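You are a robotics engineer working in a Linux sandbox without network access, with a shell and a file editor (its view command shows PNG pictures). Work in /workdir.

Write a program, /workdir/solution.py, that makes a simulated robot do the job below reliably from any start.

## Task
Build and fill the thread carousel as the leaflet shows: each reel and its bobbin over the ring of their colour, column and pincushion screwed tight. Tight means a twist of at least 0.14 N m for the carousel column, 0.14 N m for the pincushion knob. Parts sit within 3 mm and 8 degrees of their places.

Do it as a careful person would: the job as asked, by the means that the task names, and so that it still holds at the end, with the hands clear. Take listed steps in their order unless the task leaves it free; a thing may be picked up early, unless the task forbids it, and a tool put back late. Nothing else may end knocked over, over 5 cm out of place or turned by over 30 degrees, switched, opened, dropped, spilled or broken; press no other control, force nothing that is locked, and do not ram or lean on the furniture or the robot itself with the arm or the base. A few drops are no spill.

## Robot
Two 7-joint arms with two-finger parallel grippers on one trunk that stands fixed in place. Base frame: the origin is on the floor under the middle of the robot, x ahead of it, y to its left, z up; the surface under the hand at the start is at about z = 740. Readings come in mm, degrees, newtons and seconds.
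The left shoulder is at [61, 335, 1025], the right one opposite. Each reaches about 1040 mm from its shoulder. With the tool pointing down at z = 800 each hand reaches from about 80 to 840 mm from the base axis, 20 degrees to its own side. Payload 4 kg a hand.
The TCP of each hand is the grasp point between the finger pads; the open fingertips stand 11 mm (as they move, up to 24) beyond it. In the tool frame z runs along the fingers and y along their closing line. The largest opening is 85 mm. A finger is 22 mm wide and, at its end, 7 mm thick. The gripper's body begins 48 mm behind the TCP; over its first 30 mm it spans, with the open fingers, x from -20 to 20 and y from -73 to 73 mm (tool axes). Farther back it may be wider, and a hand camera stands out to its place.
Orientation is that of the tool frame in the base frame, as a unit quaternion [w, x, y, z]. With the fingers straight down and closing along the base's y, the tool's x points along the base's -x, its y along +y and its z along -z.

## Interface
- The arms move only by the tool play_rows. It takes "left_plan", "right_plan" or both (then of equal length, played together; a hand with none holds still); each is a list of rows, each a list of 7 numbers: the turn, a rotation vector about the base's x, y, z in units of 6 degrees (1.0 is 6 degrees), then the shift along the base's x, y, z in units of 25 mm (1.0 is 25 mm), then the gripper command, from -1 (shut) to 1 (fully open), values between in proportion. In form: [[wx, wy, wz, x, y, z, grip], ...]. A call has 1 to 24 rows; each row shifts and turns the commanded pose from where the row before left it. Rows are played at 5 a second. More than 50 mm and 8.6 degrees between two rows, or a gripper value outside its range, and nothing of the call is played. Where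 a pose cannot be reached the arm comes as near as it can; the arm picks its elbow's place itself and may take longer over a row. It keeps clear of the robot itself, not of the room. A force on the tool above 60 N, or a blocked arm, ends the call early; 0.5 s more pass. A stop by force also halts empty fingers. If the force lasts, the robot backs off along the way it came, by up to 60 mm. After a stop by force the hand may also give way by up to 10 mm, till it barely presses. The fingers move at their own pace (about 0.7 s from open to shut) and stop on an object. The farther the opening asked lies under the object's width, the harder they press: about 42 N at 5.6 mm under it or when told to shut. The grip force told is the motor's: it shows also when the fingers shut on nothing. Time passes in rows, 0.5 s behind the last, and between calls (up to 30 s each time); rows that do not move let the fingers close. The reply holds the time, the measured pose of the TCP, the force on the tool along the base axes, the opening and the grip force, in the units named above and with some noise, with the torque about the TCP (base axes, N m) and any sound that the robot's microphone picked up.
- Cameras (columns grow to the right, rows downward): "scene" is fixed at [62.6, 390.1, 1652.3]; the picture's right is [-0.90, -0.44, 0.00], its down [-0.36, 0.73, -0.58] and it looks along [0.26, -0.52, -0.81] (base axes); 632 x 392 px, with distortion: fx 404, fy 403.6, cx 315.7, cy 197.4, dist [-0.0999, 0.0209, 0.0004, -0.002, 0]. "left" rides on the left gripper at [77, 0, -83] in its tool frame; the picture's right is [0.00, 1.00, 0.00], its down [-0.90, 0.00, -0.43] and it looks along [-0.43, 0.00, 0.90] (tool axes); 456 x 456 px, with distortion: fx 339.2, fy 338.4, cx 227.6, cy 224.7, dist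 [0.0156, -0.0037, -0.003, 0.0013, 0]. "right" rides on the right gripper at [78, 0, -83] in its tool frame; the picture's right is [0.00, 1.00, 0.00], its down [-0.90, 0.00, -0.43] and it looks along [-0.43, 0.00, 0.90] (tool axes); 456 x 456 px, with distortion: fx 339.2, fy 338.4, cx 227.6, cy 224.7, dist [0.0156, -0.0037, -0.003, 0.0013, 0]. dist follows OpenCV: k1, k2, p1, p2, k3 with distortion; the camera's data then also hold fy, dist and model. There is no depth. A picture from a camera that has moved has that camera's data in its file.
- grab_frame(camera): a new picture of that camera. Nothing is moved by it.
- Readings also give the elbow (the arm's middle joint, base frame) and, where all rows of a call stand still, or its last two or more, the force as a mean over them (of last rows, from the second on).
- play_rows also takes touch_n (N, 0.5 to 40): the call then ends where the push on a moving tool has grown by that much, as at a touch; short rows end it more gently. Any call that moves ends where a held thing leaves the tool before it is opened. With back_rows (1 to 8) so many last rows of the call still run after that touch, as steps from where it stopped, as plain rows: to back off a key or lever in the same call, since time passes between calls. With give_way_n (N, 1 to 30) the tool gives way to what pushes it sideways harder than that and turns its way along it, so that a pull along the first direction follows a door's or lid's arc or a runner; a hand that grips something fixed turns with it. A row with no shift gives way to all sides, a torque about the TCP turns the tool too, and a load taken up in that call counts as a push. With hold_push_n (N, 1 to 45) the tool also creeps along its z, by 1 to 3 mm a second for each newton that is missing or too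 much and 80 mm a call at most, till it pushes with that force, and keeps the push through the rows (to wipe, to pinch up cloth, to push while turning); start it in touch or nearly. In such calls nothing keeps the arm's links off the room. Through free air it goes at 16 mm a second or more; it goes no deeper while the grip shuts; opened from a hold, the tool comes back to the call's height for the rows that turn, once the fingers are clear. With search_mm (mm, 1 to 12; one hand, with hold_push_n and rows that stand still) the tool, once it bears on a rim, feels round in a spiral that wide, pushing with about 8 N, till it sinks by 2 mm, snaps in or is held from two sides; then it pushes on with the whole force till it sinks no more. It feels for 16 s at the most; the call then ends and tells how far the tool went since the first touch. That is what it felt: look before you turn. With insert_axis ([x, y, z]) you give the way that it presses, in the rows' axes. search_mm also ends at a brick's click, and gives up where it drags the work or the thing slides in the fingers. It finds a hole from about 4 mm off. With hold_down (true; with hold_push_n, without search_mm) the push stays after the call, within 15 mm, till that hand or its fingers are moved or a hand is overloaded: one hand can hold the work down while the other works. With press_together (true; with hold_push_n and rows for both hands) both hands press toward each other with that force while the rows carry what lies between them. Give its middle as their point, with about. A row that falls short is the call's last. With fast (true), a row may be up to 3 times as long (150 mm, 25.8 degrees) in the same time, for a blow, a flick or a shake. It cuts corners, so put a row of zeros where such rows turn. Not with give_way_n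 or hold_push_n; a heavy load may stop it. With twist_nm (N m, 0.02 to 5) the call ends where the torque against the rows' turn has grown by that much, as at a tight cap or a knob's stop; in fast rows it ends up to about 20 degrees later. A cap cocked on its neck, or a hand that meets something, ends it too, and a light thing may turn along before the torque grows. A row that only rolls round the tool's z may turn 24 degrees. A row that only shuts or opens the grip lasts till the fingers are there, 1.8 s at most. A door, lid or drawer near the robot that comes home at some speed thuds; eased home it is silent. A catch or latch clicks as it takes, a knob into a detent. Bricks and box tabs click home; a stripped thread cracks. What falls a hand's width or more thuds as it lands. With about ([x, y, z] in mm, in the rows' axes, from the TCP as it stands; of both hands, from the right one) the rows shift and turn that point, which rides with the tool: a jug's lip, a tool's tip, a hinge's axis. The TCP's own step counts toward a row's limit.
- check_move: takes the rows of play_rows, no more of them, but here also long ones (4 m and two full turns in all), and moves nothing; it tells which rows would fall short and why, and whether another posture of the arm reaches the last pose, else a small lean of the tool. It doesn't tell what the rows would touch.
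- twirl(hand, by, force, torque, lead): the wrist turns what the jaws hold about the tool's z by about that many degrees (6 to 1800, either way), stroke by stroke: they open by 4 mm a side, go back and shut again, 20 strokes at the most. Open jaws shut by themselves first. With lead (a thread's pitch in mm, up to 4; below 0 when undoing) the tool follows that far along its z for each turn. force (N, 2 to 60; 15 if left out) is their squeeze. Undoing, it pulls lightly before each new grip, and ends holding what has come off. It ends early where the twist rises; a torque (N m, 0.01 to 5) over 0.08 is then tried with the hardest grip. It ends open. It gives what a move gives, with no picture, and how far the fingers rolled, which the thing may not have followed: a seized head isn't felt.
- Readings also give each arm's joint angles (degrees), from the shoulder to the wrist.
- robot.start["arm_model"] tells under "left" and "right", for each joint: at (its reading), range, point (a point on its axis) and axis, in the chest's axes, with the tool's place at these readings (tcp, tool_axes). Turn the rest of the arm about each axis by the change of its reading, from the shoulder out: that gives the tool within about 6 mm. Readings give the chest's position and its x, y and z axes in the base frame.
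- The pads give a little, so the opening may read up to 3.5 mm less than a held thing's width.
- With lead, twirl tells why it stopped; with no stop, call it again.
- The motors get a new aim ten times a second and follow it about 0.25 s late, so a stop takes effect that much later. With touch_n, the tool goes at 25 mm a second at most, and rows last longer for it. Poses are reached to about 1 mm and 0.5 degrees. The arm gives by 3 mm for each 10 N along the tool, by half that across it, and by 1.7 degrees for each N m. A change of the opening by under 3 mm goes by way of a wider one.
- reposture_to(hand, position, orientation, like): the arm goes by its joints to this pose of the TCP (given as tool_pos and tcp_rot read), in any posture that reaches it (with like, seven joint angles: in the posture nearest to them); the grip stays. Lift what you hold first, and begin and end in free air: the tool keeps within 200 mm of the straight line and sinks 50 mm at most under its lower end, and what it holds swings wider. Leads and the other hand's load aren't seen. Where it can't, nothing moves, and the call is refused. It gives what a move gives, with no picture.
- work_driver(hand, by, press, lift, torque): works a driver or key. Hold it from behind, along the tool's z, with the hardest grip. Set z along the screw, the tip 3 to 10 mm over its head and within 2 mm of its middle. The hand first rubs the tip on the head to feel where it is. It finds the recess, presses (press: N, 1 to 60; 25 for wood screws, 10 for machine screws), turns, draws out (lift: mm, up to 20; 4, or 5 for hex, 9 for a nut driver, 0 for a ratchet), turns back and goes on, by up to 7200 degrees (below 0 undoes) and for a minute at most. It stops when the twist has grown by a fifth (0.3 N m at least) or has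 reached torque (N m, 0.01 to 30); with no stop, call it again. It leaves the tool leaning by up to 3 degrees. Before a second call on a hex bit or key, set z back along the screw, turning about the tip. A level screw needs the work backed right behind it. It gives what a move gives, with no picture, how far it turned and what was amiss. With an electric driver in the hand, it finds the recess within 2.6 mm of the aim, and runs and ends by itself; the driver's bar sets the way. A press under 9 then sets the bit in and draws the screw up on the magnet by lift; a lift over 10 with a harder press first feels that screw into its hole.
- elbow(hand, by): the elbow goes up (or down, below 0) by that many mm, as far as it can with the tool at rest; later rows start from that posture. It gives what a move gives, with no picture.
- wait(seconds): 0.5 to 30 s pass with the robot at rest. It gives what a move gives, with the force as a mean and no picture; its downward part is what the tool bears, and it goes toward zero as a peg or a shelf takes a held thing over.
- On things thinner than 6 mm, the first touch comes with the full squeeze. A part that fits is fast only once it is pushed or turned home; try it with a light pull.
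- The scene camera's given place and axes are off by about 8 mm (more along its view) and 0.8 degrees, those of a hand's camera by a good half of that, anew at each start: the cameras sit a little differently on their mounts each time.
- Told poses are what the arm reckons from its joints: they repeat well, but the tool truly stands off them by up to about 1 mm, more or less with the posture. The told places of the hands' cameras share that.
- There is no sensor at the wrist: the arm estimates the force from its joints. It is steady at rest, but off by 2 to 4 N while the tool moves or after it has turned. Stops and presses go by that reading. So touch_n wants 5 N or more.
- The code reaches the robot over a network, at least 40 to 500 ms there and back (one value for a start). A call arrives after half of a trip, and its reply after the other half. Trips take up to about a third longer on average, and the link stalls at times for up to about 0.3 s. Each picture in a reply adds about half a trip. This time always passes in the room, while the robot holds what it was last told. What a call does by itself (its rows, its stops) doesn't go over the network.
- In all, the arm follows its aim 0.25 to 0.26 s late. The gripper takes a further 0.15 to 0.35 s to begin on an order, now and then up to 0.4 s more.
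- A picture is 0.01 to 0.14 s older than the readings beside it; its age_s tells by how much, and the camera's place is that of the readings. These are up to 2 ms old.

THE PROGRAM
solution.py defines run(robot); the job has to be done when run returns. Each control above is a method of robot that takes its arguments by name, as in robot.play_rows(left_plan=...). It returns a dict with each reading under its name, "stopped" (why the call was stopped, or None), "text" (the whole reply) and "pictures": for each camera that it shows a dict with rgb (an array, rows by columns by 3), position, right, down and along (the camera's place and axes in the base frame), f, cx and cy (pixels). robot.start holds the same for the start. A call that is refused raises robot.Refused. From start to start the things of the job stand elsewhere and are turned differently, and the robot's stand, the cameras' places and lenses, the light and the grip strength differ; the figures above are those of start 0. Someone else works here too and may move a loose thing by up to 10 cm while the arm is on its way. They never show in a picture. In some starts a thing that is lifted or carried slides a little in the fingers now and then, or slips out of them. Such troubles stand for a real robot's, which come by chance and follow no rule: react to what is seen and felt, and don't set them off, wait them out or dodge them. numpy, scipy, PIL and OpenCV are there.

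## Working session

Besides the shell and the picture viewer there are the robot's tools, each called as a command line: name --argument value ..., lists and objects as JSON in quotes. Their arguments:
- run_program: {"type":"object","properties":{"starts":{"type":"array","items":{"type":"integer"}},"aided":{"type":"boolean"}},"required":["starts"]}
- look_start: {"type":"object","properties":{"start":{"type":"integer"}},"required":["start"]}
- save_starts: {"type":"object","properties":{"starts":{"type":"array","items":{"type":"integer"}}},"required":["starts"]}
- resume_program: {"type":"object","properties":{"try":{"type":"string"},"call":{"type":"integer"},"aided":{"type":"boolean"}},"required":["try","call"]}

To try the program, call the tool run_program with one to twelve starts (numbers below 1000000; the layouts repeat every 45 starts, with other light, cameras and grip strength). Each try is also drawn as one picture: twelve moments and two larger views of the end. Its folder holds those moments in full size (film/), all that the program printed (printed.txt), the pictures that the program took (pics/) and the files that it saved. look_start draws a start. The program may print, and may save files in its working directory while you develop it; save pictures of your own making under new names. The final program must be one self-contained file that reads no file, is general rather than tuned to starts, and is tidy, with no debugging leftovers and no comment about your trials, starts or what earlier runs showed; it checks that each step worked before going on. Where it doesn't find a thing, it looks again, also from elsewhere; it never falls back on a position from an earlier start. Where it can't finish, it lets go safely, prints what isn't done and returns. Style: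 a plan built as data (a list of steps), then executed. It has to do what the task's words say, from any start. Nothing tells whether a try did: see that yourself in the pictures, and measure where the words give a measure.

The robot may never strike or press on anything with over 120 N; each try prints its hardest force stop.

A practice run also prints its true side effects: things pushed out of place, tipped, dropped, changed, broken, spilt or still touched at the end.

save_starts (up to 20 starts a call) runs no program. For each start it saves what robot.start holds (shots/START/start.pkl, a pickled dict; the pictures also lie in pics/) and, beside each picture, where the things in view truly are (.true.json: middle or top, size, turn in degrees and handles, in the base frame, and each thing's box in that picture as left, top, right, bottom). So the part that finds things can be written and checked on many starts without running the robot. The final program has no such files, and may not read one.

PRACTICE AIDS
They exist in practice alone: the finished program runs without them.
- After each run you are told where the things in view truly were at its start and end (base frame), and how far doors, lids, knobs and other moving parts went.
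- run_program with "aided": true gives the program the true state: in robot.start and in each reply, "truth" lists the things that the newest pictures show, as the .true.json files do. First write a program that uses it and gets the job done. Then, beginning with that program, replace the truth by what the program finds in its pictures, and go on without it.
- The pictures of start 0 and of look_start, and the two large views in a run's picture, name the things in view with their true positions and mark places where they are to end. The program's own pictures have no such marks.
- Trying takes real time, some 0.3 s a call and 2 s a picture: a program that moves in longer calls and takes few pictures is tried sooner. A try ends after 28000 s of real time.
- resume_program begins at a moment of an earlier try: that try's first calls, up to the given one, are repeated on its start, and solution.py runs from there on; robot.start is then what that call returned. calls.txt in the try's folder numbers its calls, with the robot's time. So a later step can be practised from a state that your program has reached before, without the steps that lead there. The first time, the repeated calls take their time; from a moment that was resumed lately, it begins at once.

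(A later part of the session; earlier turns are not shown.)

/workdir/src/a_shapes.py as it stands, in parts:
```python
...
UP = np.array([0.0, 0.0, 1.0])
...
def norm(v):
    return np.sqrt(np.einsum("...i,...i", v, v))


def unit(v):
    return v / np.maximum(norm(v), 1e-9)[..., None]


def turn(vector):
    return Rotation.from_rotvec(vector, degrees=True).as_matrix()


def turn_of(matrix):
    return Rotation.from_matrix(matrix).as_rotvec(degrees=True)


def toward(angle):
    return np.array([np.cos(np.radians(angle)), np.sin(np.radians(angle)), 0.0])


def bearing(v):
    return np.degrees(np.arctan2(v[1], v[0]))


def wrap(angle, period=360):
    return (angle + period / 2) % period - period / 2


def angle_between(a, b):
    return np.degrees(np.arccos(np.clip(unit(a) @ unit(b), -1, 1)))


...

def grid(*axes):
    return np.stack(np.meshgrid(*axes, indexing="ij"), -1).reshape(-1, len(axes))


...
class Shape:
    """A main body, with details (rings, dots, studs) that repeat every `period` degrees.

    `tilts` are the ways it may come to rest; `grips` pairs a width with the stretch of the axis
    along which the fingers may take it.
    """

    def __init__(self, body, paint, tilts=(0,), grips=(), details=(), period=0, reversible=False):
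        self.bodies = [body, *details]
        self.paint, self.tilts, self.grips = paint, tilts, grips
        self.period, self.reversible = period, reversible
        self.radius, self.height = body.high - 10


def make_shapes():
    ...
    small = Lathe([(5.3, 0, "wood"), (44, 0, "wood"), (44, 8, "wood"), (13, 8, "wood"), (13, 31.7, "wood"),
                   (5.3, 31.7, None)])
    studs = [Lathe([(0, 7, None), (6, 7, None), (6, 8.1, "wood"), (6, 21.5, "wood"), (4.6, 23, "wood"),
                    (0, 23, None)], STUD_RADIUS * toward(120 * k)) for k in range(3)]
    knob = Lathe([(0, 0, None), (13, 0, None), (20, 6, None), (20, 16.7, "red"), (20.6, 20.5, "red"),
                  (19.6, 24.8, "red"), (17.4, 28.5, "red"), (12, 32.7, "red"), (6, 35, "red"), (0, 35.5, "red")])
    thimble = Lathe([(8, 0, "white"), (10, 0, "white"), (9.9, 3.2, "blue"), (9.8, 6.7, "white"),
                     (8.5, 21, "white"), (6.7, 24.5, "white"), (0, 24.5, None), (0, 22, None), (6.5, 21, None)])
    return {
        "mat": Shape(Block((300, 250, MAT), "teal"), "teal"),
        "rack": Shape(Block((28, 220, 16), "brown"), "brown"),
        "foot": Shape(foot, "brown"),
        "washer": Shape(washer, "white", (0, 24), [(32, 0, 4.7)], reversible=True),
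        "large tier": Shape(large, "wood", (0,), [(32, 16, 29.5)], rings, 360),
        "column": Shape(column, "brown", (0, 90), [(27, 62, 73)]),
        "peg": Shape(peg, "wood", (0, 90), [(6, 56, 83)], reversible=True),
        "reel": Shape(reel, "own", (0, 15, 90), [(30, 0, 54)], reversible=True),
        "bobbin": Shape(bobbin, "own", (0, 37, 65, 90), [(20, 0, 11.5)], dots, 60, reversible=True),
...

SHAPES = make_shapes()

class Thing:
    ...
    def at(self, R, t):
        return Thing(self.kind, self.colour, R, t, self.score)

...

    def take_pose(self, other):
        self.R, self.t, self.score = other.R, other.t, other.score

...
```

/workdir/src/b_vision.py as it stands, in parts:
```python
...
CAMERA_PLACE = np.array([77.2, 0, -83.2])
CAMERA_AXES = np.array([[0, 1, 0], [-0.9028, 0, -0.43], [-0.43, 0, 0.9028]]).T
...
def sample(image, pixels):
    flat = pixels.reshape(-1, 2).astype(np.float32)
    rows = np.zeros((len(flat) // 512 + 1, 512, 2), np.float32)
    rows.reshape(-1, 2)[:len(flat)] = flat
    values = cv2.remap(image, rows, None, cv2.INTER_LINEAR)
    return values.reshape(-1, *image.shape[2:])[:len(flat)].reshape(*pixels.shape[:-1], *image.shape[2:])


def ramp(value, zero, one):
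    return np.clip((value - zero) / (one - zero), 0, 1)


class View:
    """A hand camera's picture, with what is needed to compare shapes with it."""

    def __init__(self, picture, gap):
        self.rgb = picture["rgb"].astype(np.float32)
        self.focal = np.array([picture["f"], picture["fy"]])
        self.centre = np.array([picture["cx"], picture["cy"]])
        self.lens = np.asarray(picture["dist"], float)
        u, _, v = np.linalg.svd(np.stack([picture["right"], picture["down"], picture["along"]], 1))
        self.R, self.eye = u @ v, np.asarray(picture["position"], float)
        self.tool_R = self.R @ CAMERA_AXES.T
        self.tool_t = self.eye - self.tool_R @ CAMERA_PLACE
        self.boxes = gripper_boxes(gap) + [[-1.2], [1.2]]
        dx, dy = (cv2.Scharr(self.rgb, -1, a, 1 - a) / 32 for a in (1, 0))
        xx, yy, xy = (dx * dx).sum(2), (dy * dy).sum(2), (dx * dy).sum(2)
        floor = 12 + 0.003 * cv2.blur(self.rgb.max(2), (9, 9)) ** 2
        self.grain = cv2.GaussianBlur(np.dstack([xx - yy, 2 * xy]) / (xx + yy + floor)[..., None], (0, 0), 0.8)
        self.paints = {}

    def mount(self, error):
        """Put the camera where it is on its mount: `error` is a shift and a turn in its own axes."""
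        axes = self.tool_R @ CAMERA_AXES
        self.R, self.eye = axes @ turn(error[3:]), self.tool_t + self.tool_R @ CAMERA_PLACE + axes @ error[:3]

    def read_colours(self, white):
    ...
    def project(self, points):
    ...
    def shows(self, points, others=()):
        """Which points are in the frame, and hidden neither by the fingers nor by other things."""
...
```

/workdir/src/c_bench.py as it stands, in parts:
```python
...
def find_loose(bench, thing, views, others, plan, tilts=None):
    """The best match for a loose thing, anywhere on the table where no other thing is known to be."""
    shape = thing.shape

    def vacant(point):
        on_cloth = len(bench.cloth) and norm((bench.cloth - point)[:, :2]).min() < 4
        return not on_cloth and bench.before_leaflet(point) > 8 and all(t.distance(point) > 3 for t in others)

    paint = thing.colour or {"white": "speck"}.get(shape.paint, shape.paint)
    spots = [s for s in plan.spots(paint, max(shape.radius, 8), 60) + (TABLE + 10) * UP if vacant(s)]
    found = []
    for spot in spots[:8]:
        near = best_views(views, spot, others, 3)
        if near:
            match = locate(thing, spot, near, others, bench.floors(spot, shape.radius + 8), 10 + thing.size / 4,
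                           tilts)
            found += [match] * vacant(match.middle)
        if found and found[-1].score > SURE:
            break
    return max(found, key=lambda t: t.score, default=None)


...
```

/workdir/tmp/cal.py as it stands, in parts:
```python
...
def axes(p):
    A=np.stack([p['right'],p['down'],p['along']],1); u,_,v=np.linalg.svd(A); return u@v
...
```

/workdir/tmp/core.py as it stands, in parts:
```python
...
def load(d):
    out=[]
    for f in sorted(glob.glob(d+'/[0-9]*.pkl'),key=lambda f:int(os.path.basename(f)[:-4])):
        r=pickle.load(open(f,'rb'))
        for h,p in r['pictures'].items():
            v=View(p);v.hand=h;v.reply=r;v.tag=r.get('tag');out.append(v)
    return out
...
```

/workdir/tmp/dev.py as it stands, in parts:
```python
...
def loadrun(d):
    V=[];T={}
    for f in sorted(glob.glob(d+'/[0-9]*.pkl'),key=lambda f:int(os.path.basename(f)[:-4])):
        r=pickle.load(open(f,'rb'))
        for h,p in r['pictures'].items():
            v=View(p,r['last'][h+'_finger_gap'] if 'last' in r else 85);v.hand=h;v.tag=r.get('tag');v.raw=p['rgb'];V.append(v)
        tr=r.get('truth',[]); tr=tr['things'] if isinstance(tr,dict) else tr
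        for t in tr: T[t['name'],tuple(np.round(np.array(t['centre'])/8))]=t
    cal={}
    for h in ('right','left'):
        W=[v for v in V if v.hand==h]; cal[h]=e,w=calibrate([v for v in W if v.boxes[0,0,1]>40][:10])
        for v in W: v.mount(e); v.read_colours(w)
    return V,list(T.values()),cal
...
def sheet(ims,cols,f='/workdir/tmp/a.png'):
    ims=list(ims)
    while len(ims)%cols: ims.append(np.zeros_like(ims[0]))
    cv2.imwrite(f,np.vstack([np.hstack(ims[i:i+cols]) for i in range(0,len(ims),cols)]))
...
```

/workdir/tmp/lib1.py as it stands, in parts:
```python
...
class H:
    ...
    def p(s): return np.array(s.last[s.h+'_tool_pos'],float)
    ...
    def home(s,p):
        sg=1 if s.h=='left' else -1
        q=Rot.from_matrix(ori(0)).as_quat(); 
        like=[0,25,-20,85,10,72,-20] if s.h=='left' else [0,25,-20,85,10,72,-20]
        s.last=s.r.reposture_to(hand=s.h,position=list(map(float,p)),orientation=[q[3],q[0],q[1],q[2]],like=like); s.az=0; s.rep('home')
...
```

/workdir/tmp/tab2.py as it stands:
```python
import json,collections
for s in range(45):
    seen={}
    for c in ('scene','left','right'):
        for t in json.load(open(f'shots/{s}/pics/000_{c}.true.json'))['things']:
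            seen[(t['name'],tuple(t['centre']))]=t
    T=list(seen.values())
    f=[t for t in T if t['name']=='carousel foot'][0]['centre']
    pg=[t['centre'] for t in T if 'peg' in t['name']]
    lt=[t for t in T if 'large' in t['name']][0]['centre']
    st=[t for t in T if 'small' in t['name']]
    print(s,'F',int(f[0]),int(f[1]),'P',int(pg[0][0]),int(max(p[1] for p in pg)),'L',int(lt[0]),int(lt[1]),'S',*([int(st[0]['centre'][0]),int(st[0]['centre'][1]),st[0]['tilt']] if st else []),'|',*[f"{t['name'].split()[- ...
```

```bash
cd /workdir; cat tmp/lib1.py tmp/e6.py; python3 tmp/tab2.py | head -60; ls runs/008_start0 runs/011_start0; cat runs/011_start0/printed.txt | head -40
```

```text
import numpy as np, cv2, json, pickle, time
from scipy.spatial.transform import Rotation as Rot
def R_of(q): return Rot.from_quat([q[1],q[2],q[3],q[0]]).as_matrix()
R0=np.diag([1.,-1,-1])
def rz(a): return Rot.from_euler('z',a,degrees=True).as_matrix()
def ori(az,lean=(0,0)): return Rot.from_rotvec([lean[0],lean[1],0],degrees=True).as_matrix()@rz(az)@R0
def lean_to(direction,deg):
    a=np.radians(direction); return np.array([np.sin(a),-np.cos(a)])*deg
LOG=open('log.txt','w')
def log(*a): print(*a,file=LOG,flush=True)
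class H:
    n=0
    def __init__(s,robot,h,last=None):
        s.r=robot; s.h=h; s.last=last or robot.start; s.g=1.0
        R=s.R; s.az=np.degrees(np.arctan2(R[1,0],R[0,0])); s.lean=np.zeros(2)
    @property
    def p(s): return np.array(s.last[s.h+'_tool_pos'],float)
    @property
    def R(s): return R_of(s.last[s.h+'_tcp_rot'])
    def rep(s,tag=''):
        l=s.last;h=s.h
        log(tag,h,'t',l['time_s'],'p',l[h+'_tool_pos'],'F',l[h+'_force'],'T',l[h+'_ft_torque'],'gap',l[h+'_finger_gap'],l[h+'_grasp_force'],'q',l[h+'_joint angles'],l['stopped'],[x for x in l['text'].split('\n') if not x.startswith(('left','right','chest','time_s'))])
    def home(s,p):
        sg=1 if s.h=='left' else -1
        q=Rot.from_matrix(ori(0)).as_quat(); 
        like=[0,25,-20,85,10,72,-20] if s.h=='left' else [0,25,-20,85,10,72,-20]
        s.last=s.r.reposture_to(hand=s.h,position=list(map(float,p)),orientation=[q[3],q[0],q[1],q[2]],like=like); s.az=0; s.rep('home')
    def move(s,p=None,az=None,lean=None,g=None,step=45,n=None,still=0,**kw):
        p0=s.p; p=p0 if p is None else np.array(p,float)
        az=s.az if az is None else az; lean=s.lean if lean is None else np.array(lean,float)
        if g is not None: s.g=g
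        n=n or int(max(1,np.ceil(np.linalg.norm(p-p0)/step),np.ceil((abs(az-s.az)+np.linalg.norm(lean-s.lean))/8)))
        rows=[];Rp=s.R
        for i in range(1,n+1):
            f=i/n; R=ori(s.az+(az-s.az)*f,s.lean+(lean-s.lean)*f)
            rows.append(list(map(float,[*(Rot.from_matrix(R@Rp.T).as_rotvec(degrees=True)/6),*((p-p0)/n/25),s.g])));Rp=R
        rows+=[[0,0,0,0,0,0,s.g]]*still
        for i in range(0,len(rows),24):
            s.last=s.r.play_rows(**{s.h+'_plan':rows[i:i+24]},**kw)
            if s.last['stopped']: break
        s.az=az;s.lean=lean
        s.rep(f'move {np.round(p,1)} {az:.0f}')
        return s.last
    def grip(s,mm,rows=1):
        s.g=float(np.clip(mm/42.5-1,-1,1)); s.last=s.r.play_rows(**{s.h+'_plan':[[0,0,0,0,0,0,s.g]]*rows}); s.rep(f'grip {mm}')
    def grab(s,tag=''):
        r=s.r.grab_frame(camera=s.h); H.n+=1; r=dict(r); r['tag']=tag; r['last']={k:v for k,v in s.last.items() if k!='pictures'}
        pickle.dump(dict(r),open(f'{H.n}.pkl','wb')); log('pic',H.n,tag)
        return r['pictures'][s.h]
    def look(s,pt,az,tilt,dist,tag=''):
        # camera aims at pt; tilt: fingers lean toward the camera side (+) 
        lean=lean_to(az,tilt); R=ori(az,lean)
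        p=np.array(pt,float)-R@(np.array([77,0,-83])+dist*np.array([-0.36,0,0.933]))
        s.move(p,az,lean,still=1); return s.grab(tag)
def run(robot):
    L=H(robot,'left');R=H(robot,'right')
    R.home([520,-200,1000]);L.home([450,300,1050])
    L.move([520,200,1080],-90,(0,0)); L.move([520,60,1080],-90,lean_to(-90,90),still=1)
    def pic(t):
        L.last=robot.wait(seconds=.5); L.grab(t)
    R.move([520,-200,1050],0,(0,0),still=1)
    for g,az in ((85,0),(20,0),(20,90),(6,90),(40,90),(85,90)):
        R.move(None,az); R.grip(g); pic(f'{g} {az}')
    R.move([520,-200,930],90,(0,0),still=1); pic('low')
    R.move([520,-200,930],0,(0,0),still=1); pic('low')
0 F 404 -57 P 509 -233 L 291 152 S 523 255 12 |
1 F 633 108 P 659 -33 L 447 422 S 681 492 0 | bobbin(391,-154,751)t42
2 F 570 18 P 659 -133 L 473 262 S 515 461 0 | reel(502,-391,755)t90
3 F 463 20 P 559 -133 L 345 356 S 549 413 8 | washer(606,-260,748)t22
4 F 493 21 P 609 -133 L 421 326 S 642 365 10 | reel(675,201,755)t90
5 F 465 21 P 509 -133 L 317 302 S 523 401 10 |
6 F 535 -16 P 609 -183 L 400 314 S 625 319 0 | reel(647,-101,755)t90 bobbin(542,-142,751)t42
7 F 478 25 P 559 -133 L 362 320 S 539 395 12 | bobbin(363,-82,750)t90
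8 F 587 73 P 659 -83 L 469 379 S 661 449 11 | reel(746,-171,755)t90
9 F 631 93 P 709 -83 L 513 345 S 709 427 0 | reel(696,-12,755)t90 bobbin(511,-32,750)t90 bobbin(501,-305,751)t38
10 F 381 -23 P 509 -183 L 308 232 S 503 375 7 | reel(617,-112,755)t90
11 F 413 29 P 509 -133 L 296 337 S 478 420 8 | bobbin(366,-355,751)t38 reel(468,-61,755)t90
12 F 581 -64 P 609 -233 L 455 289 S 629 289 0 | reel(696,-316,755)t90 bobbin(659,-389,750)t90
13 F 421 162 P 609 17 L 383 459 S 661 527 8 |
14 F 499 35 P 559 -133 L 372 304 S 588 358 0 | bobbin(295,-83,750)t90 reel(398,-48,755)t90
15 F 532 122 P 609 -33 L 412 334 S 620 435 0 | reel(637,39,755)t90
16 F 438 41 P 509 -133 L 316 355 S 256 146 0 | washer(240,-345,749)t24 bobbin(395,-355,751)t39
17 F 560 -101 P 559 -233 L 385 184 S 598 291 11 | bobbin(331,-191,751)t40 reel(632,-227,755)t90 bobbin(406,-189,750)t32
18 F 548 162 P 609 17 L 425 397 S 672 524 8 | bobbin(338,-26,750)t33
19 F 371 -31 P 509 -183 L 270 290 S 480 337 0 |
20 F 606 125 P 659 -33 L 444 415 S 704 484 11 |
21 F 517 -33 P 559 -183 L 340 217 S 547 420 0 |
22 F 449 127 P 659 -33 L 448 398 S 657 499 11 | reel(634,47,755)t90
23 F 368 30 P 509 -133 L 290 267 S 532 381 10 | reel(481,-395,755)t90
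24 F 563 -38 P 659 -183 L 480 253 S 646 360 9 | washer(411,-411,747)t18
25 F 455 62 P 609 -83 L 425 367 S 611 472 7 | washer(344,-275,750)t31
26 F 551 169 P 609 17 L 413 427 S 604 523 0 | bobbin(469,59,751)t40
27 F 520 179 P 609 17 L 388 404 S 687 481 0 | reel(689,-81,755)t90
28 F 375 -26 P 559 -183 L 411 296 S 619 322 9 | bobbin(605,-166,750)t35 bobbin(565,-405,751)t37
29 F 598 106 P 659 -33 L 464 392 S 686 470 11 | bobbin(440,9,751)t38
30 F 391 91 P 609 -83 L 420 383 S 703 495 0 | reel(365,-21,755)t90
31 F 595 214 P 659 67 L 480 480 S 685 506 0 | bobbin(399,-155,751)t36
32 F 532 72 P 609 -83 L 456 327 S 697 350 7 | bobbin(548,193,751)t38
33 F 499 14 P 559 -133 L 381 304 S 598 413 8 | reel(629,-134,755)t90
34 F 510 -11 P 559 -183 L 338 256 S | bobbin(506,-141,751)t37
35 F 466 -33 P 559 -183 L 357 263 S 596 320 0 | reel(554,-432,755)t90 bobbin(622,-190,746)t180
36 F 432 22 P 509 -133 L 290 225 S 531 369 0 | reel(293,-59,755)t90
37 F 470 -30 P 609 -183 L 436 308 S 626 326 0 | bobbin(616,-130,750)t90 bobbin(526,-404,751)t42 reel(611,-443,755)t90
38 F 482 -78 P 559 -233 L 344 166 S 632 351 0 |
39 F 491 -70 P 559 -233 L 351 225 S 622 288 7 | reel(312,-155,755)t90
40 F 476 -13 P 559 -183 L 347 289 S 320 67 6 | washer(600,-329,750)t30
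41 F 591 42 P 659 -133 L 460 261 S 689 422 7 | reel(623,-69,755)t90
42 F 448 -96 P 559 -233 L 356 129 S 583 225 0 | bobbin(288,-367,750)t32
43 F 526 82 P 608 -88 L 412 310 S 673 426 8 | reel(639,-9,755)t90
44 F 533 73 P 659 -83 L 457 370 S 646 426 0 | washer(705,-188,749)t23
runs/008_start0:
1.pkl
10.pkl
11.pkl
12.pkl
13.pkl
14.pkl
15.pkl
16.pkl
17.pkl
18.pkl
19.pkl
2.pkl
20.pkl
21.pkl
22.pkl
23.pkl
24.pkl
25.pkl
26.pkl
27.pkl
28.pkl
29.pkl
3.pkl
30.pkl
31.pkl
32.pkl
33.pkl
34.pkl
35.pkl
36.pkl
37.pkl
38.pkl
39.pkl
4.pkl
40.pkl
41.pkl
5.pkl
6.pkl
7.pkl
8.pkl
9.pkl
calls.txt
film
film.png
log.txt
pics
printed.txt
solution.py

runs/011_start0:
1.pkl
2.pkl
3.pkl
4.pkl
5.pkl
6.pkl
7.pkl
8.pkl
calls.txt
film
film.png
log.txt
pics
printed.txt
solution.py
```

View /workdir/start0/pics/000_scene.png

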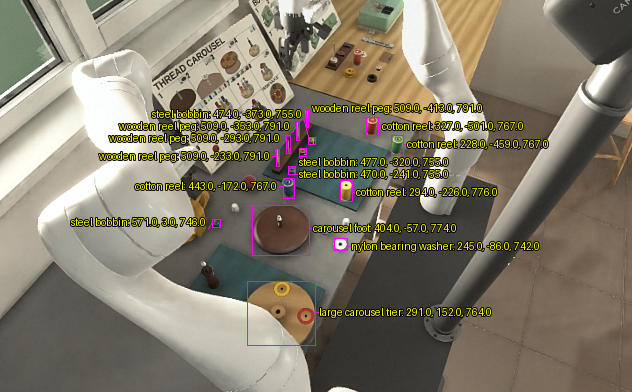

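```bash
cd /workdir; python3 - <<'E'
import pickle,glob,json,numpy as np
s=pickle.load(open('shots/0/start.pkl','rb'))
for h in ('right',):
    m=s['arm_model'][h]
    print(m if not isinstance(m,dict) else {k:v for k,v in m.items()})
z=[]
for f in glob.glob('shots/*/pics/*scene.true.json'):
    t=json.load(open(f)); t=t['things'] if isinstance(t,dict) else t
    z+=[x['centre'][2] for x in t if 'foot' in x['name']]
print(sorted(set(z)))
E
cat runs/008_start0/log.txt | cut -c1-330 | sed -n 1,12p; sed -n 1,8p runs/008_start0/calls.txt | cut -c1-200
```

```text
{'at': [22.69, 32.19, 55.92, 82.44, -26.65, 79.3, -145.76], 'range': [[-175.0, 175.0], [-126.0, 126.0], [-175.0, 175.0], [2.0, 145.0], [-175.0, 175.0], [-117.0, 117.0], [-175.0, 175.0]], 'point': [[60.0, -330.0, -128.4], [62.1, -335.0, 0.0], [167.9, -297.6, 178.0], [274.1, -249.3, 353.3], [446.7, -358.8, 312.0], [533.2, -416.8, 292.4], [533.4, -416.8, 125.0]], 'axis': [[0.0, 0.0, 1.0], [-0.3858, 0.9226, 0.0], [-0.4915, -0.2055, -0.8463], [0.4305, 0.7873, -0.4413], [-0.8151, 0.5492, 0.1846], [0.5587, 0.8294, -0.0005], [-0.0006, 0.0011, 1.0]], 'slides': [False, False, False, False, False, False, False], 'tcp': [533.4, -417.0, -17.1], 'tool_axes': [[-1.0, -0.0048, -0.0006], [-0.0048, 1.0, -0.0011], [0.0006, -0.0011, -1.0]]}
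[774.0]
home right t 7.6 p [449.4, -299.6, 1000.1] F [2.7, 2.1, 1.9] T [-0.42, 0.63, -0.42] gap 85.3 0.1 q [-9.8, 15.1, -18.0, 98.7, 5.0, 67.1, -9.6] None []
home left t 15.9 p [449.7, 300.3, 1000.0] F [-0.7, 5.9, 6.2] T [-1.15, 0.27, 0.2] gap 85.3 0.0 q [-10.2, 15.3, -18.3, 98.5, 5.1, 67.3, -9.5] None []
move [ 600. -330.  960.] 0 right t 17.4 p [600.9, -330.8, 959.6] F [2.7, 3.5, 0.7] T [-0.48, 0.59, -0.48] gap 85.3 0.1 q [-9.0, 36.5, -16.1, 72.6, 10.0, 72.4, -7.2] None []
pic 1 cal
move [ 600. -330.  960.] -60 right t 20.0 p [600.0, -329.8, 960.0] F [2.4, 2.3, 1.2] T [-0.4, 0.69, -0.3] gap 85.3 0.0 q [-0.7, 35.3, -1.0, 73.1, 0.6, 71.8, -60.2] None []
pic 2 cal
move [ 600. -330.  960.] -120 right t 22.4 p [599.8, -330.0, 959.6] F [0.9, 1.9, 0.8] T [-0.41, 0.37, -0.14] gap 85.3 0.0 q [8.0, 35.2, 14.3, 74.0, -8.4, 71.8, -113.7] None []
pic 3 cal
move [ 600. -330.  960.] 60 right t 27.9 p [600.2, -329.3, 960.0] F [3.1, 2.4, 1.7] T [-0.44, 0.82, -0.48] gap 85.3 0.1 q [-16.4, 38.6, -30.7, 72.7, 19.4, 73.6, 46.0] None []
pic 4 cal
move [ 600. -330.  960.] 120 right t 30.3 p [599.7, -330.9, 960.0] F [1.4, 2.0, 1.9] T [-0.41, 0.26, -0.22] gap 85.3 0.0 q [-22.6, 42.1, -44.2, 72.4, 28.8, 76.5, 99.7] None []
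pic 5 cal
1 7.6 s reposture_to
2 15.9 s reposture_to
3 17.4 s play_rows
4 17.6 s grab_frame
5 20.0 s play_rows
6 20.0 s grab_frame
7 22.4 s play_rows
8 22.5 s grab_frame
```

```bash
cd /workdir; cat > tmp/e7.py <<'E'

def run(robot):
    R=H(robot,'right'); R.home([520,-300,1000])
    def cm(rows):
        t=time.time()
        try:
            r=robot.check_move(right_plan=rows); print({k:v for k,v in r.items() if k!='pictures'},round(time.time()-t,2))
        except robot.Refused as e: print('refused',e)
    cm([[0,0,0,2,0,0,1],[0,0,0,0,3,-4,1]])
    cm([[0,0,0,2,0,0,1],[0,0,0,14,3,-4,1],[0,0,0,-14,0,0,1]])
    cm([[0,0,15,0,0,0,1],[0,0,15,0,0,0,1],[0,0,15,0,0,0,1]])
    cm([[0,0,0,-4,25,0,1]])
    r=robot.play_rows(right_plan=[[0,0,0,1.9,0,0,1]]*7); print(r['stopped'],'|',r['text'])
    r=robot.play_rows(right_plan=[[0,0,0,-1.9,0,0,1]]*4); print(r['right_tool_pos'])
    for d in (.3,.3,.6,.6,1,1,-.3,-.6,-1):
        r=robot.play_rows(right_plan=[[0,0,0,0,d/25,0,1]]); print(d,r['right_tool_pos'],r['time_s'])
    r=robot.twirl(hand='right',by=90,force=10,torque=.2,lead=1.5); print(r['stopped'],'|',r['text'][-700:])
E
cat tmp/lib1.py tmp/e7.py > solution.py
```

```text
(no output)
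```

run_program --starts '[0]' --aided true

```text
start 0: the program ran to its end; ended at 23 s after 17 calls; force stops 0; side effects: none; picture: runs/012_start0/film.png
truly, at the start (base frame, mm): carousel foot middle [404.0, -57.0, 774.0], turned -179.0 degrees; nylon bearing washer middle [245.0, -86.0, 742.0], turned 61.0 degrees; large carousel tier middle [291.0, 152.0, 764.0], turned 22.0 degrees; small carousel tier middle [523.0, 255.0, 765.0], turned 169.0 degrees; wooden reel peg middle [509.0, -233.0, 791.0], turned -90.0 degrees; cotton reel middle [327.0, -501.0, 767.0], turned -86.0 degrees; steel bobbin middle [477.0, -320.0, 755.0], turned 92.0 degrees; wooden reel peg middle [509.0, -293.0, 791.0], turned -90.0 degrees; cotton reel middle [294.0, -226.0, 776.0], turned 126.0 degrees; steel bobbin middle [474.0, -373.0, 755.0], turned -62.0 degrees; wooden reel peg middle [509.0, -353.0, 791.0], turned -90.0 degrees; cotton reel middle [228.0, -459.0, 767.0], turned 48.0 degrees; steel bobbin middle [571.0, 3.0, 746.0], turned -107.0 degrees; wooden reel peg middle [509.0, -413.0, 791.0], turned -90.0 degrees; cotton reel middle [443.0, -172.0, 767.0], turned 51.0 degrees; steel bobbin middle [470.0, -241.0, 755.0], turned -88.0 degrees
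truly, at the end (base frame, mm): carousel foot middle [404.0, -57.0, 774.0], turned -179.0 degrees; nylon bearing washer middle [245.0, -86.0, 742.0], turned 61.0 degrees; large carousel tier middle [291.0, 152.0, 764.0], turned 22.0 degrees; small carousel tier middle [523.0, 255.0, 765.0], turned 169.0 degrees; wooden reel peg middle [509.0, -233.0, 791.0], turned -90.0 degrees; cotton reel middle [327.0, -501.0, 767.0], turned -86.0 degrees; steel bobbin middle [477.0, -320.0, 755.0], turned 92.0 degrees; wooden reel peg middle [509.0, -293.0, 791.0], turned -90.0 degrees; cotton reel middle [294.0, -226.0, 776.0], turned 126.0 degrees; steel bobbin middle [474.0, -373.0, 755.0], turned -62.0 degrees; wooden reel peg middle [509.0, -353.0, 791.0], turned -90.0 degrees; cotton reel middle [228.0, -459.0, 767.0], turned 48.0 degrees; steel bobbin middle [571.0, 3.0, 746.0], turned -107.0 degrees; wooden reel peg middle [509.0, -413.0, 791.0], turned -90.0 degrees; cotton reel middle [443.0, -172.0, 767.0], turned 51.0 degrees; steel bobbin middle [470.0, -241.0, 755.0], turned -88.0 degrees
, 3.0, 746.0], 'size': [20.0, 20.0, 12.0], 'yaw': -107.0, 'tilt': 0, 'foot_top_z': [740.0, 751.0]}, {'name': 'wooden reel peg', 'centre': [509.0, -413.0, 791.0], 'size': [6.0, 6.0, 84.0], 'yaw': -90.0, 'tilt': 0, 'foot_top_z': [749.0, 833.0]}, {'name': 'cotton reel', 'centre': [443.0, -172.0, 767.0], 'size': [30.0, 30.0, 54.0], 'yaw': 51.0, 'tilt': 0, 'foot_top_z': [740.0, 794.0]}, {'name': 'steel bobbin', 'centre': [470.0, -241.0, 755.0], 'size': [20.0, 20.0, 12.0], 'yaw': -88.0, 'tilt': 0, 'foot_top_z': [749.0, 760.0]}]} 0.63
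None | time_s: 10.1
left_tool_pos: [531.2, 116.6, 996.8]
left_tcp_rot: [0.001, -0.001, 1.0, 0.001]
left_force: [1.2, 0.9, 1.9]
left_ft_torque: [-0.23, 0.18, -0.01]
left_finger_gap: 85.3
left_grasp_force: 0.1
left_joint angles: [5.8, 34.5, -33.5, 73.6, 18.8, 77.3, 141.3]
left_elbow: [295.0, 312.9, 1373.9]
right_tool_pos: [737.6, -300.1, 999.4]
right_tcp_rot: [0.0, 1.0, -0.002, 0.001]
right_force: [2.6, 3.4, 1.5]
right_ft_torque: [-0.45, 0.63, -0.39]
right_finger_gap: 85.3
right_grasp_force: 0.0
right_joint angles: [2.2, 66.5, -11.1, 2.2, 10.9, 111.2, -2.9]
right_elbow: [445.2, -320.1, 1194.2]
right hand out of reach, approached as far as the arm can: row 5 (row 5: joint 4 at its end (1 is at the shoulder); short by 20.0 mm and 0.0 degrees)
right joints allow a turn about the tool's z of: [170.0, -170.0]
chest position: [-0.1, 0.1, 1024.9]
chest axes: [[1.0, 0.0, 0.0], [0.0, 1.0, 0.0], [0.0, 0.0, 1.0]]
[546.9, -300.5, 1000.0]
0.3 [547.4, -300.6, 1000.0] 13.3
0.3 [548.1, -299.2, 999.9] 14.1
0.6 [548.0, -299.3, 999.9] 14.9
0.6 [547.4, -298.2, 999.8] 15.6
1 [548.0, -296.6, 1000.1] 16.5
1 [547.4, -295.9, 999.8] 17.3
-0.3 [547.5, -296.0, 1000.0] 18.0
-0.6 [548.1, -296.9, 1000.1] 18.8
-1 [547.5, -298.3, 999.8] 19.6
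the jaws are shut, and hold nothing | 21, 0.27, 1.57]
left_ft_torque: [-0.08, -0.16, -0.02]
left_finger_gap: 85.3
left_grasp_force: 0.1
left_joint angles: [5.8, 34.5, -33.5, 73.6, 18.8, 77.3, 141.3]
left_elbow: [294.9, 312.9, 1372.9]
right_tool_pos: [547.5, -298.2, 1000.0]
right_tcp_rot: [0.0, 1.0, -0.002, 0.0]
right_force: [3.0, 2.7, 0.6]
right_mean force: [3.26, 2.87, 0.53]
right_ft_torque: [-0.46, 0.69, -0.45]
right_finger_gap: 0.0
right_grasp_force: 31.7
right_joint angles: [-4.1, 27.3, -12.2, 80.1, 5.8, 73.3, -8.6]
right_elbow: [251.2, -348.9, 1399.2]
chest position: [-0.1, 0.1, 1024.9]
chest axes: [[1.0, 0.0, 0.0], [0.0, 1.0, 0.0], [0.0, 0.0, 1.0]]
fingers rolled: 0.0
strokes: 0
stopped: the jaws are shut, and hold nothing
```

```bash
cd /workdir; head -5 runs/012_start0/printed.txt | sed "s/'truth'.*\]}\]}//" | cut -c1-700
```

```text
{'stopped': None, 'text': 'every row is in reach', 'every row is in reach': '',  0.93
{'stopped': None, 'text': 'right hand would fall short: row 2, 3 (row 2: joint 4 at its end (1 is at the shoulder); short by 175.0 mm and 0.0 degrees; another posture of the arm reaches the last pose)', 'right hand would fall short': 'row 2, 3 (row 2: joint 4 at its end (1 is at the shoulder); short by 175.0 mm and 0.0 degrees; another posture of the arm reaches the last pose)',  0.69
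{'stopped': None, 'text': 'right hand would fall short: row 3 (row 3: joint 6, 7 at its end (1 is at the shoulder); short by 1.0 mm and 32.0 degrees; another posture of the arm reaches the last pose)', 'right hand would fall short': 'row 3 (row 3: joint 6, 7 at its end (1 is at the shoulder); short by 1.0 mm and 32.0 degrees; another posture of the arm reaches the last pose)',  0.83
{'stopped': None, 'text': 'right hand would fall short: row 1 (row 1: the arm would meet the other arm; short by 277.0 mm and 0.0 degrees; no clear posture reaches the last pose from here; it does with the tool turned by [21.0, -21.0, 0.0] degrees about the base axes)', 'right hand would fall short': 'row 1 (row 1: the arm would meet the other arm; short by 277.0 mm and 0.0 degrees; no clear posture reaches the last pose from here; it does with the tool turned by [21.0, -21.0, 0.0] degrees about the base axes)',  0.63
None | time_s: 10.1
```

```bash
cd /workdir; sed -i 's/            found += \[match\] \* vacant(match.middle)/            if vacant(match.middle):\n                found.append(match)/' src/c_bench.py
cat > tmp/t3.py <<'E'
exec(open('/workdir/tmp/dev.py').read())
import json
P=[]
for f in glob.glob('shots/*/start.pkl'):
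    s=pickle.load(open(f,'rb'))
    for h in ('left','right'):
        q=s[h+'_tcp_rot'];R=Rotation.from_quat([*q[1:],q[0]]).as_matrix();p=s['pictures'][h]
        P.append(np.r_[(np.array(p['position'])-s[h+'_tool_pos'])@R, 100*np.array(p['along'])@R])
P=np.array(P);print(P[::2].mean(0),P[::2].std(0),P[1::2].mean(0),P[1::2].std(0))
C=[]
for f in glob.glob('shots/*/pics/*.true.json'):
    t=json.load(open(f)); t=t['things'] if isinstance(t,dict) else t
    C+=[x['centre'] for x in t]
print(np.min(C,0),np.max(C,0))
ims=[]
for d in ('runs/010_start141','runs/010_start144','runs/010_start166','runs/010_start172'):
    V,T,cal=loadrun(d)
    pts=grid(np.arange(1000,100,-2.5),np.arange(750,-800,-2.5),[745]); im=np.zeros((len(pts),3));best=np.zeros(len(pts))
    for v in V:
        s=v.shows(pts); w=s*1000/(1+norm((pts-v.eye)[:,:2])); k=w>best; im[k]=sample(v.rgb,v.project(pts[k])); best[k]=w[k]
    im=im.reshape(360,-1,3)[...,::-1].astype(np.uint8).copy()
    for y in (-600,0,600): cv2.line(im,(int((750-y)/2.5),0),(int((750-y)/2.5),359),(255,0,255),1)
    ims.append(im)
sheet(ims,2)
E
python3 tmp/t3.py
```

```text
[ 76.8   0.1 -83.2 -43.    0.   90.3] [0.9 1.1 0.2 0.1 0.1 0. ] [ 76.8   0.  -83.1 -43.    0.   90.3] [0.5 0.2 0.8 0.1 0.1 0. ]
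[ 216. -549.  742.] [775. 527. 791.]
```

View /workdir/tmp/a.png

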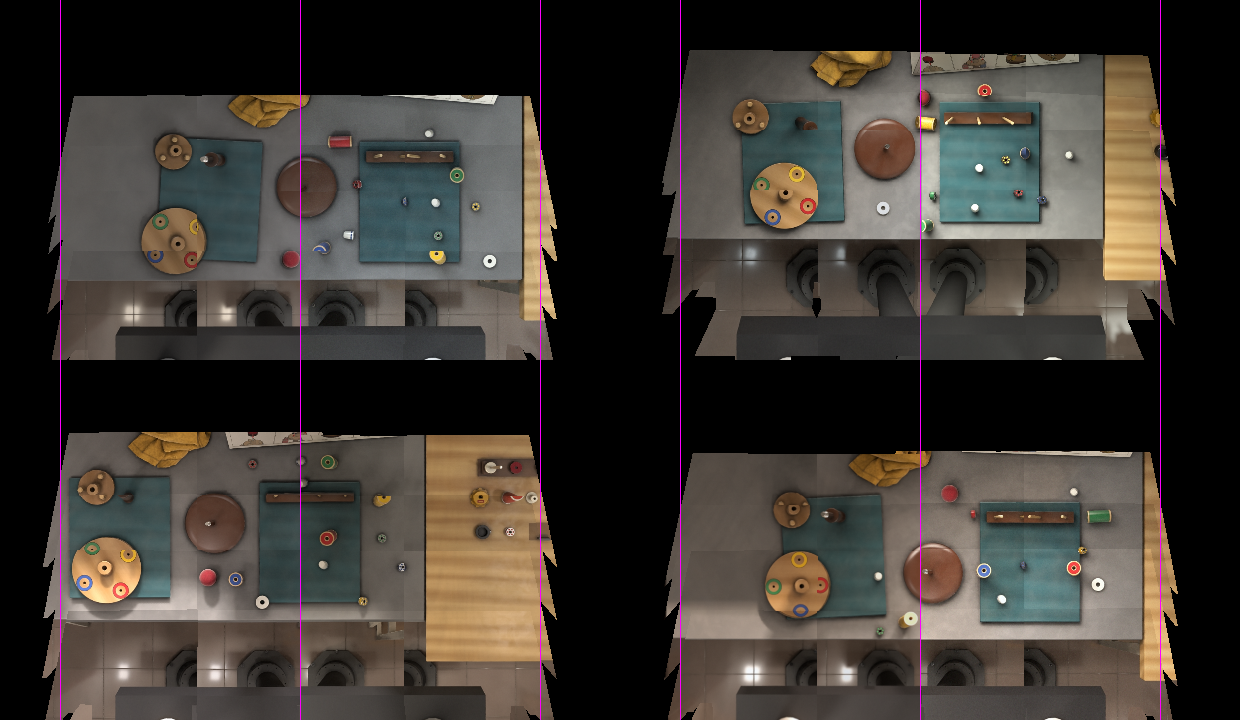

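```bash
cd /workdir; cat > tmp/t3.py <<'E'
exec(open('/workdir/tmp/dev.py').read())
np.set_printoptions(precision=2)
for d in sorted(glob.glob('runs/010_*'))[:12]:
    P={'left':[],'right':[]}
    for f in glob.glob(d+'/[0-9]*.pkl'):
        r=pickle.load(open(f,'rb')); s=r['last']
        for h,p in r['pictures'].items():
            v=View(p,85); P[h].append((v.eye-s[h+'_tool_pos'])@v.tool_R)
    print(d[-3:],[(np.mean(P[h],0),np.std(P[h],0).max().round(2)) for h in P])
for n in range(8):
    s=pickle.load(open(f'shots/{n}/start.pkl','rb'))
    print(n,[ (View(s['pictures'][h],85).eye-s[h+'_tool_pos'])@View(s['pictures'][h],85).tool_R for h in P])
E
python3 tmp/t3.py | sed 's/array//g;s/np.float64//g'
```

```text
141 [(([ 75.7 ,  -0.33, -83.48]), (0.29)), (([ 76.83,  -0.  , -83.21]), (0.24))]
142 [(([ 76.87,   1.24, -83.24]), (0.26)), (([ 76.82,   0.26, -83.28]), (0.21))]
144 [(([ 76.94,   1.7 , -83.36]), (0.27)), (([ 77.03,   0.24, -83.34]), (0.2))]
147 [(([ 75.33,   0.68, -83.62]), (0.22)), (([ 76.63,  -0.13, -83.31]), (0.27))]
149 [(([ 76.8 ,   1.59, -83.36]), (0.24)), (([ 76.76,   0.15, -83.36]), (0.3))]
152 [(([ 76.68,   1.13, -83.34]), (0.19)), (([ 76.79,   0.15, -83.2 ]), (0.19))]
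163 [(([ 76.98,   1.32, -83.38]), (0.2)), (([ 76.91,   0.06, -83.34]), (0.3))]
166 [(([ 76.19,  -0.87, -83.42]), (0.2)), (([ 76.91,   0.14, -83.34]), (0.27))]
169 [(([ 77.05,   1.85, -83.26]), (0.32)), (([ 76.95,   0.21, -83.35]), (0.19))]
170 [(([ 77.57,   1.38, -83.2 ]), (0.29)), (([ 76.77,   0.18, -83.32]), (0.21))]
172 [(([ 78.38,   1.29, -83.21]), (0.2)), (([ 77.06,   0.13, -83.26]), (0.25))]
175 [(([ 76.12,  -0.97, -83.44]), (0.25)), (([ 76.75,  -0.03, -83.28]), (0.26))]
0 [([ 77.62,   0.16, -83.46]), ([ 77.35,  -0.29, -83.13])]
1 [([ 77.31,   1.55, -83.48]), ([ 76.69,  -0.17, -83.49])]
2 [([ 75.77,   0.56, -83.12]), ([ 76.82,  -0.02, -83.17])]
3 [([ 77.55,  -1.14, -83.13]), ([ 77.29,   0.04, -83.4 ])]
4 [([ 78.7 ,   0.7 , -83.19]), ([ 76.94,   0.18, -83.46])]
5 [([ 77.45,   1.32, -83.25]), ([ 76.5 ,   0.05, -83.3 ])]
6 [([ 77.37,  -1.4 , -83.02]), ([ 76.79,  -0.41, -83.29])]
7 [([ 75.65,  -0.59, -83.24]), ([ 76.46,  -0.28, -83.52])]
```

```bash
cd /workdir; python3 - <<'E'
import re
p='src/a_shapes.py'; s=open(p).read()
s=s.replace('''    return np.array([np.cos(np.radians(angle)), np.sin(np.radians(angle)), 0.0])''','''    return np.stack([np.cos(np.radians(angle)), np.sin(np.radians(angle)), np.zeros(np.shape(angle))], -1)''')
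s=s.replace('np.arctan2(v[1], v[0])','np.arctan2(v[..., 1], v[..., 0])')
s=s.replace('np.clip(unit(a) @ unit(b), -1, 1)','np.clip((unit(a) * unit(b)).sum(-1), -1, 1)')
s=s.replace('''def grid(*axes):''','''def ramp(value, zero, one):
    return np.clip((value - zero) / (one - zero), 0, 1)


def grid(*axes):''')
s=s.replace('''`tilts` are the ways it may come to rest; `grips` pairs a width with the stretch of the axis
    along which the fingers may take it.''','''`tilts` are the ways it may come to rest; `grip` is the width at which the fingers take it and the
    stretch of its axis along which they may.''')
s=s.replace('grips=()','grip=None').replace('self.paint, self.tilts, self.grips = paint, tilts, grips','self.paint, self.tilts, self.grip = paint, tilts, grip')
s=re.sub(r'\[(\(\d+, \d+, [\d.]+\))\](?=[,)])',lambda m:m.group(1),s[:s.index('SHAPES =')][s.index('    return {\n'):]).join([s[:s.index('    return {\n')],s[s.index('SHAPES ='):]])
s=s.replace('''    def take_pose(self, other):''','''    def placed_by(self, R, t):
        """This thing, given in a frame that has the axes R and the origin t."""
        return self.at(R @ self.R, t + R @ self.t)

    def seen_from(self, R, t):
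        return self.at(R.T @ self.R, (self.t - t) @ R)

    def take_pose(self, other):''')
open(p,'w').write(s)
p='src/b_vision.py'; s=open(p).read()
s=s.replace('''def ramp(value, zero, one):
    return np.clip((value - zero) / (one - zero), 0, 1)


''','')
s=s.replace('def __init__(self, picture, gap):','def __init__(self, picture, tcp, gap):')
s=s.replace('''        self.R, self.eye = u @ v, np.asarray(picture["position"], float)
        self.tool_R = self.R @ CAMERA_AXES.T
        self.tool_t = self.eye - self.tool_R @ CAMERA_PLACE
''','''        self.tool_R, self.tool_t = u @ v @ CAMERA_AXES.T, np.asarray(tcp, float)
        self.mount(np.zeros(6))
''')
open(p,'w').write(s)
p='tmp/dev.py'; s=open(p).read()
s=s.replace("View(p,r['last'][h+'_finger_gap'] if 'last' in r else 85)","View(p,r['last'][h+'_tool_pos'],r['last'][h+'_finger_gap'])")
open(p,'w').write(s)
E
sed -n '/    return {$/,/^SHAPES/p' src/a_shapes.py
cat > src/d_arm.py <<'E'


# ---------------------------------------------------------------- the arms
# A pose is six numbers: the TCP's place, the tool's lean from straight down (a turn about the base's
# x and y), and the compass direction in which its camera stands out.

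SHOULDERS = {"left": np.array([61.0, 335, 1025]), "right": np.array([61.0, -335, 1025])}
UPPER_ARM, FOREARM, HAND = 420.8, 314.4, 309.0
SHORTEST, LONGEST = 250.0, 724.0  # from the shoulder to the wrist
DOWN = np.diag([1.0, -1, -1])
RISE = np.array([0, 0, 1.0, 0, 0, 0])
WIDE = 85.0


class Mishap(Exception):
    """Something did not go as planned."""


def axes_of(poses):
    return turn(poses[..., 3:] * [1, 1, 0]) @ turn(poses[..., 3:] * UP) @ DOWN


def pose_of(R, t, hand):
    back = -R[..., 2]
    lean = unit(np.cross(UP, back)) * angle_between(back, UP)[..., None]
    heading = bearing(t + HAND * back - SHOULDERS[hand])
    compass = heading + wrap(bearing((turn(-lean) @ R)[..., 0]) - heading)
    return np.concatenate([t, lean[..., :2], compass[..., None]], -1)


def strain(poses, hand):
    """A cost that grows as the joints come near their ends, with the elbow up; infinite beyond them."""
    _, y, z = np.moveaxis(axes_of(poses), -1, 0)
    wrist = poses[..., :3] - HAND * z - SHOULDERS[hand]
    span, out, hinge = norm(wrist), unit(wrist), unit(np.cross(UP, wrist))
    along = np.minimum((UPPER_ARM ** 2 - FOREARM ** 2 + span ** 2) / (2 * span), UPPER_ARM)[..., None]
    forearm = wrist - along * out - np.sqrt(UPPER_ARM ** 2 - along ** 2) * np.cross(out, hinge)
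    knuckle, bend = unit(np.cross(forearm, z)), angle_between(forearm, z)
    swing = poses[..., 5] - bearing(wrist)
    roll = np.degrees(np.arctan2((np.cross(knuckle, y) * z).sum(-1), -(knuckle * y).sum(-1)))
    roll = np.maximum(abs(swing + wrap(roll - swing)), abs(swing))
    near = np.array([ramp(span, 685, LONGEST), ramp(span, 290, SHORTEST), ramp(bend, 98, 113), ramp(bend, 24, 10),
                     ramp(angle_between(hinge, knuckle), 70, 120), ramp(roll, 115, 160)])
    return np.where(near.max(0) < 1, 3 * (near ** 2).sum(0) + (roll / 160) ** 2, np.inf)


def within_reach(poses, hand):
    """The poses, shifted toward or away from the shoulder as far as the arm's length asks."""
    wrist = poses[:, :3] - HAND * axes_of(poses)[..., 2] - SHOULDERS[hand]
    wanted = np.sqrt(np.maximum(np.clip(norm(wrist), SHORTEST, LONGEST) ** 2 - wrist[:, 2] ** 2, 1))
    return poses + np.pad(unit(wrist[:, :2]) * wanted[:, None] - wrist[:, :2], ((0, 0), (0, 4)))


def line(start, goal, step, swing=7.5):
    """Poses on a straight way, the start left out."""
    change = goal - start
    count = int(max(norm(change[:3]) / step, (norm(change[3:5]) + abs(change[5])) / swing)) + 1
    return np.linspace(start, goal, count + 1)[1:]


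class Arm:
    """One arm with its gripper and camera. `load` is the thing that it holds, in tool axes."""

    def __init__(self, robot, hand):
        self.robot, self.hand = robot, hand
        self.home = np.array([330, 1.5 * SHOULDERS[hand][1], 1040, 0, 0, 0])
        self.opening, self.load, self.camera = WIDE, None, None
        self.refused = []
        self.read(robot.start)

    def read(self, reply):
        self.R = Rotation.from_quat(np.roll(reply[f"{self.hand}_tcp_rot"], -1)).as_matrix()
        self.t = np.array(reply[f"{self.hand}_tool_pos"], float)
        self.pose = pose_of(self.R, self.t, self.hand)
        self.gap, self.squeeze = reply[f"{self.hand}_finger_gap"], reply[f"{self.hand}_grasp_force"]
        self.force = np.array(reply[f"{self.hand}_force"], float)
        return reply

    @property
    def carried(self):
        return self.load.placed_by(self.R, self.t)

    @property
    def holding(self):
        return self.gap > self.opening + 1 and self.squeeze > 4

    def rows(self, way):
        poses = np.vstack([self.pose, way])
        R = axes_of(poses)
        grip = np.full(len(way), np.clip(2 * self.opening / WIDE - 1, -1, 1))
        return np.c_[turn_of(R[1:] @ R[:-1].transpose(0, 2, 1)) / 6, np.diff(poses[:, :3], axis=0) / 25, grip].tolist()

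    def can_follow(self, way):
        some = np.unique(np.linspace(len(way) - 1, 0, 16).astype(int))
        return "fall short" not in self.robot.check_move(**{f"{self.hand}_plan": self.rows(way[some])})["text"]

    def play(self, way, **options):
        """Follow the poses; tell why the arm stopped, if it did."""
        for first in range(0, len(way), 24):
            reply = self.read(self.robot.play_rows(**{f"{self.hand}_plan": self.rows(way[first:first + 24])},
                                                   **options))
            if self.load and not self.holding:
                raise Mishap(f"the {self.load} slipped out of the fingers")
            if reply["stopped"]:
                return reply["stopped"]
        return None

    def follow(self, way):
        stopped = self.play(way)
        if stopped or norm(self.t - way[-1, :3]) > 6 or norm(self.pose[3:] - way[-1, 3:]) > 4:
            self.refused.append(way[-1])
            raise Mishap(f"the {self.hand} hand did not get where it should")

    def rise(self, by):
        self.follow(line(self.pose, self.pose + by * RISE, 12))

    def feel_toward(self, goal, force):
        """Go gently toward a pose; tell whether something was touched on the way."""
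        return bool(self.play(line(self.pose, goal, 5), touch_n=force))

    def set_fingers(self, opening):
        self.opening = float(np.clip(opening, 0, WIDE))
        self.read(self.robot.play_rows(**{f"{self.hand}_plan": self.rows(self.pose[None])}))

    def go_home(self):
        """Take the plain posture, elbow up, clear of the work."""
        self.read(self.robot.reposture_to(hand=self.hand, position=self.home[:3].tolist(), orientation=[0, 1, 0, 0],
                                          like=[0, 25, -20, 85, 10, 72, -20]))

    def look(self):
        view = View(self.robot.grab_frame(camera=self.hand)["pictures"][self.hand], self.t, self.gap)
        return self.develop(view) if self.camera else view

    def develop(self, view):
        error, white = self.camera
        view.mount(error)
        view.read_colours(white)
        return view
E
```

```text
    return {
        "mat": Shape(Block((300, 250, MAT), "teal"), "teal"),
        "rack": Shape(Block((28, 220, 16), "brown"), "brown"),
        "foot": Shape(foot, "brown"),
        "washer": Shape(washer, "white", (0, 24), (32, 0, 4.7), reversible=True),
        "large tier": Shape(large, "wood", (0,), (32, 16, 29.5), rings, 360),
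        "column": Shape(column, "brown", (0, 90), (27, 62, 73)),
        "peg": Shape(peg, "wood", (0, 90), (6, 56, 83), reversible=True),
        "reel": Shape(reel, "own", (0, 15, 90), (30, 0, 54), reversible=True),
        "bobbin": Shape(bobbin, "own", (0, 37, 65, 90), (20, 0, 11.5), dots, 60, reversible=True),
        "small tier": Shape(small, "wood", (0, 10), (26, 10, 31.7), studs, 120),
        "knob": Shape(knob, "red", (0, 22, 90), (40, 6, 22)),
        "thimble": Shape(thimble, "white", (0, 30, 65, 94, 180), (19, 0, 21)),
    }


SHAPES = make_shapes()
```

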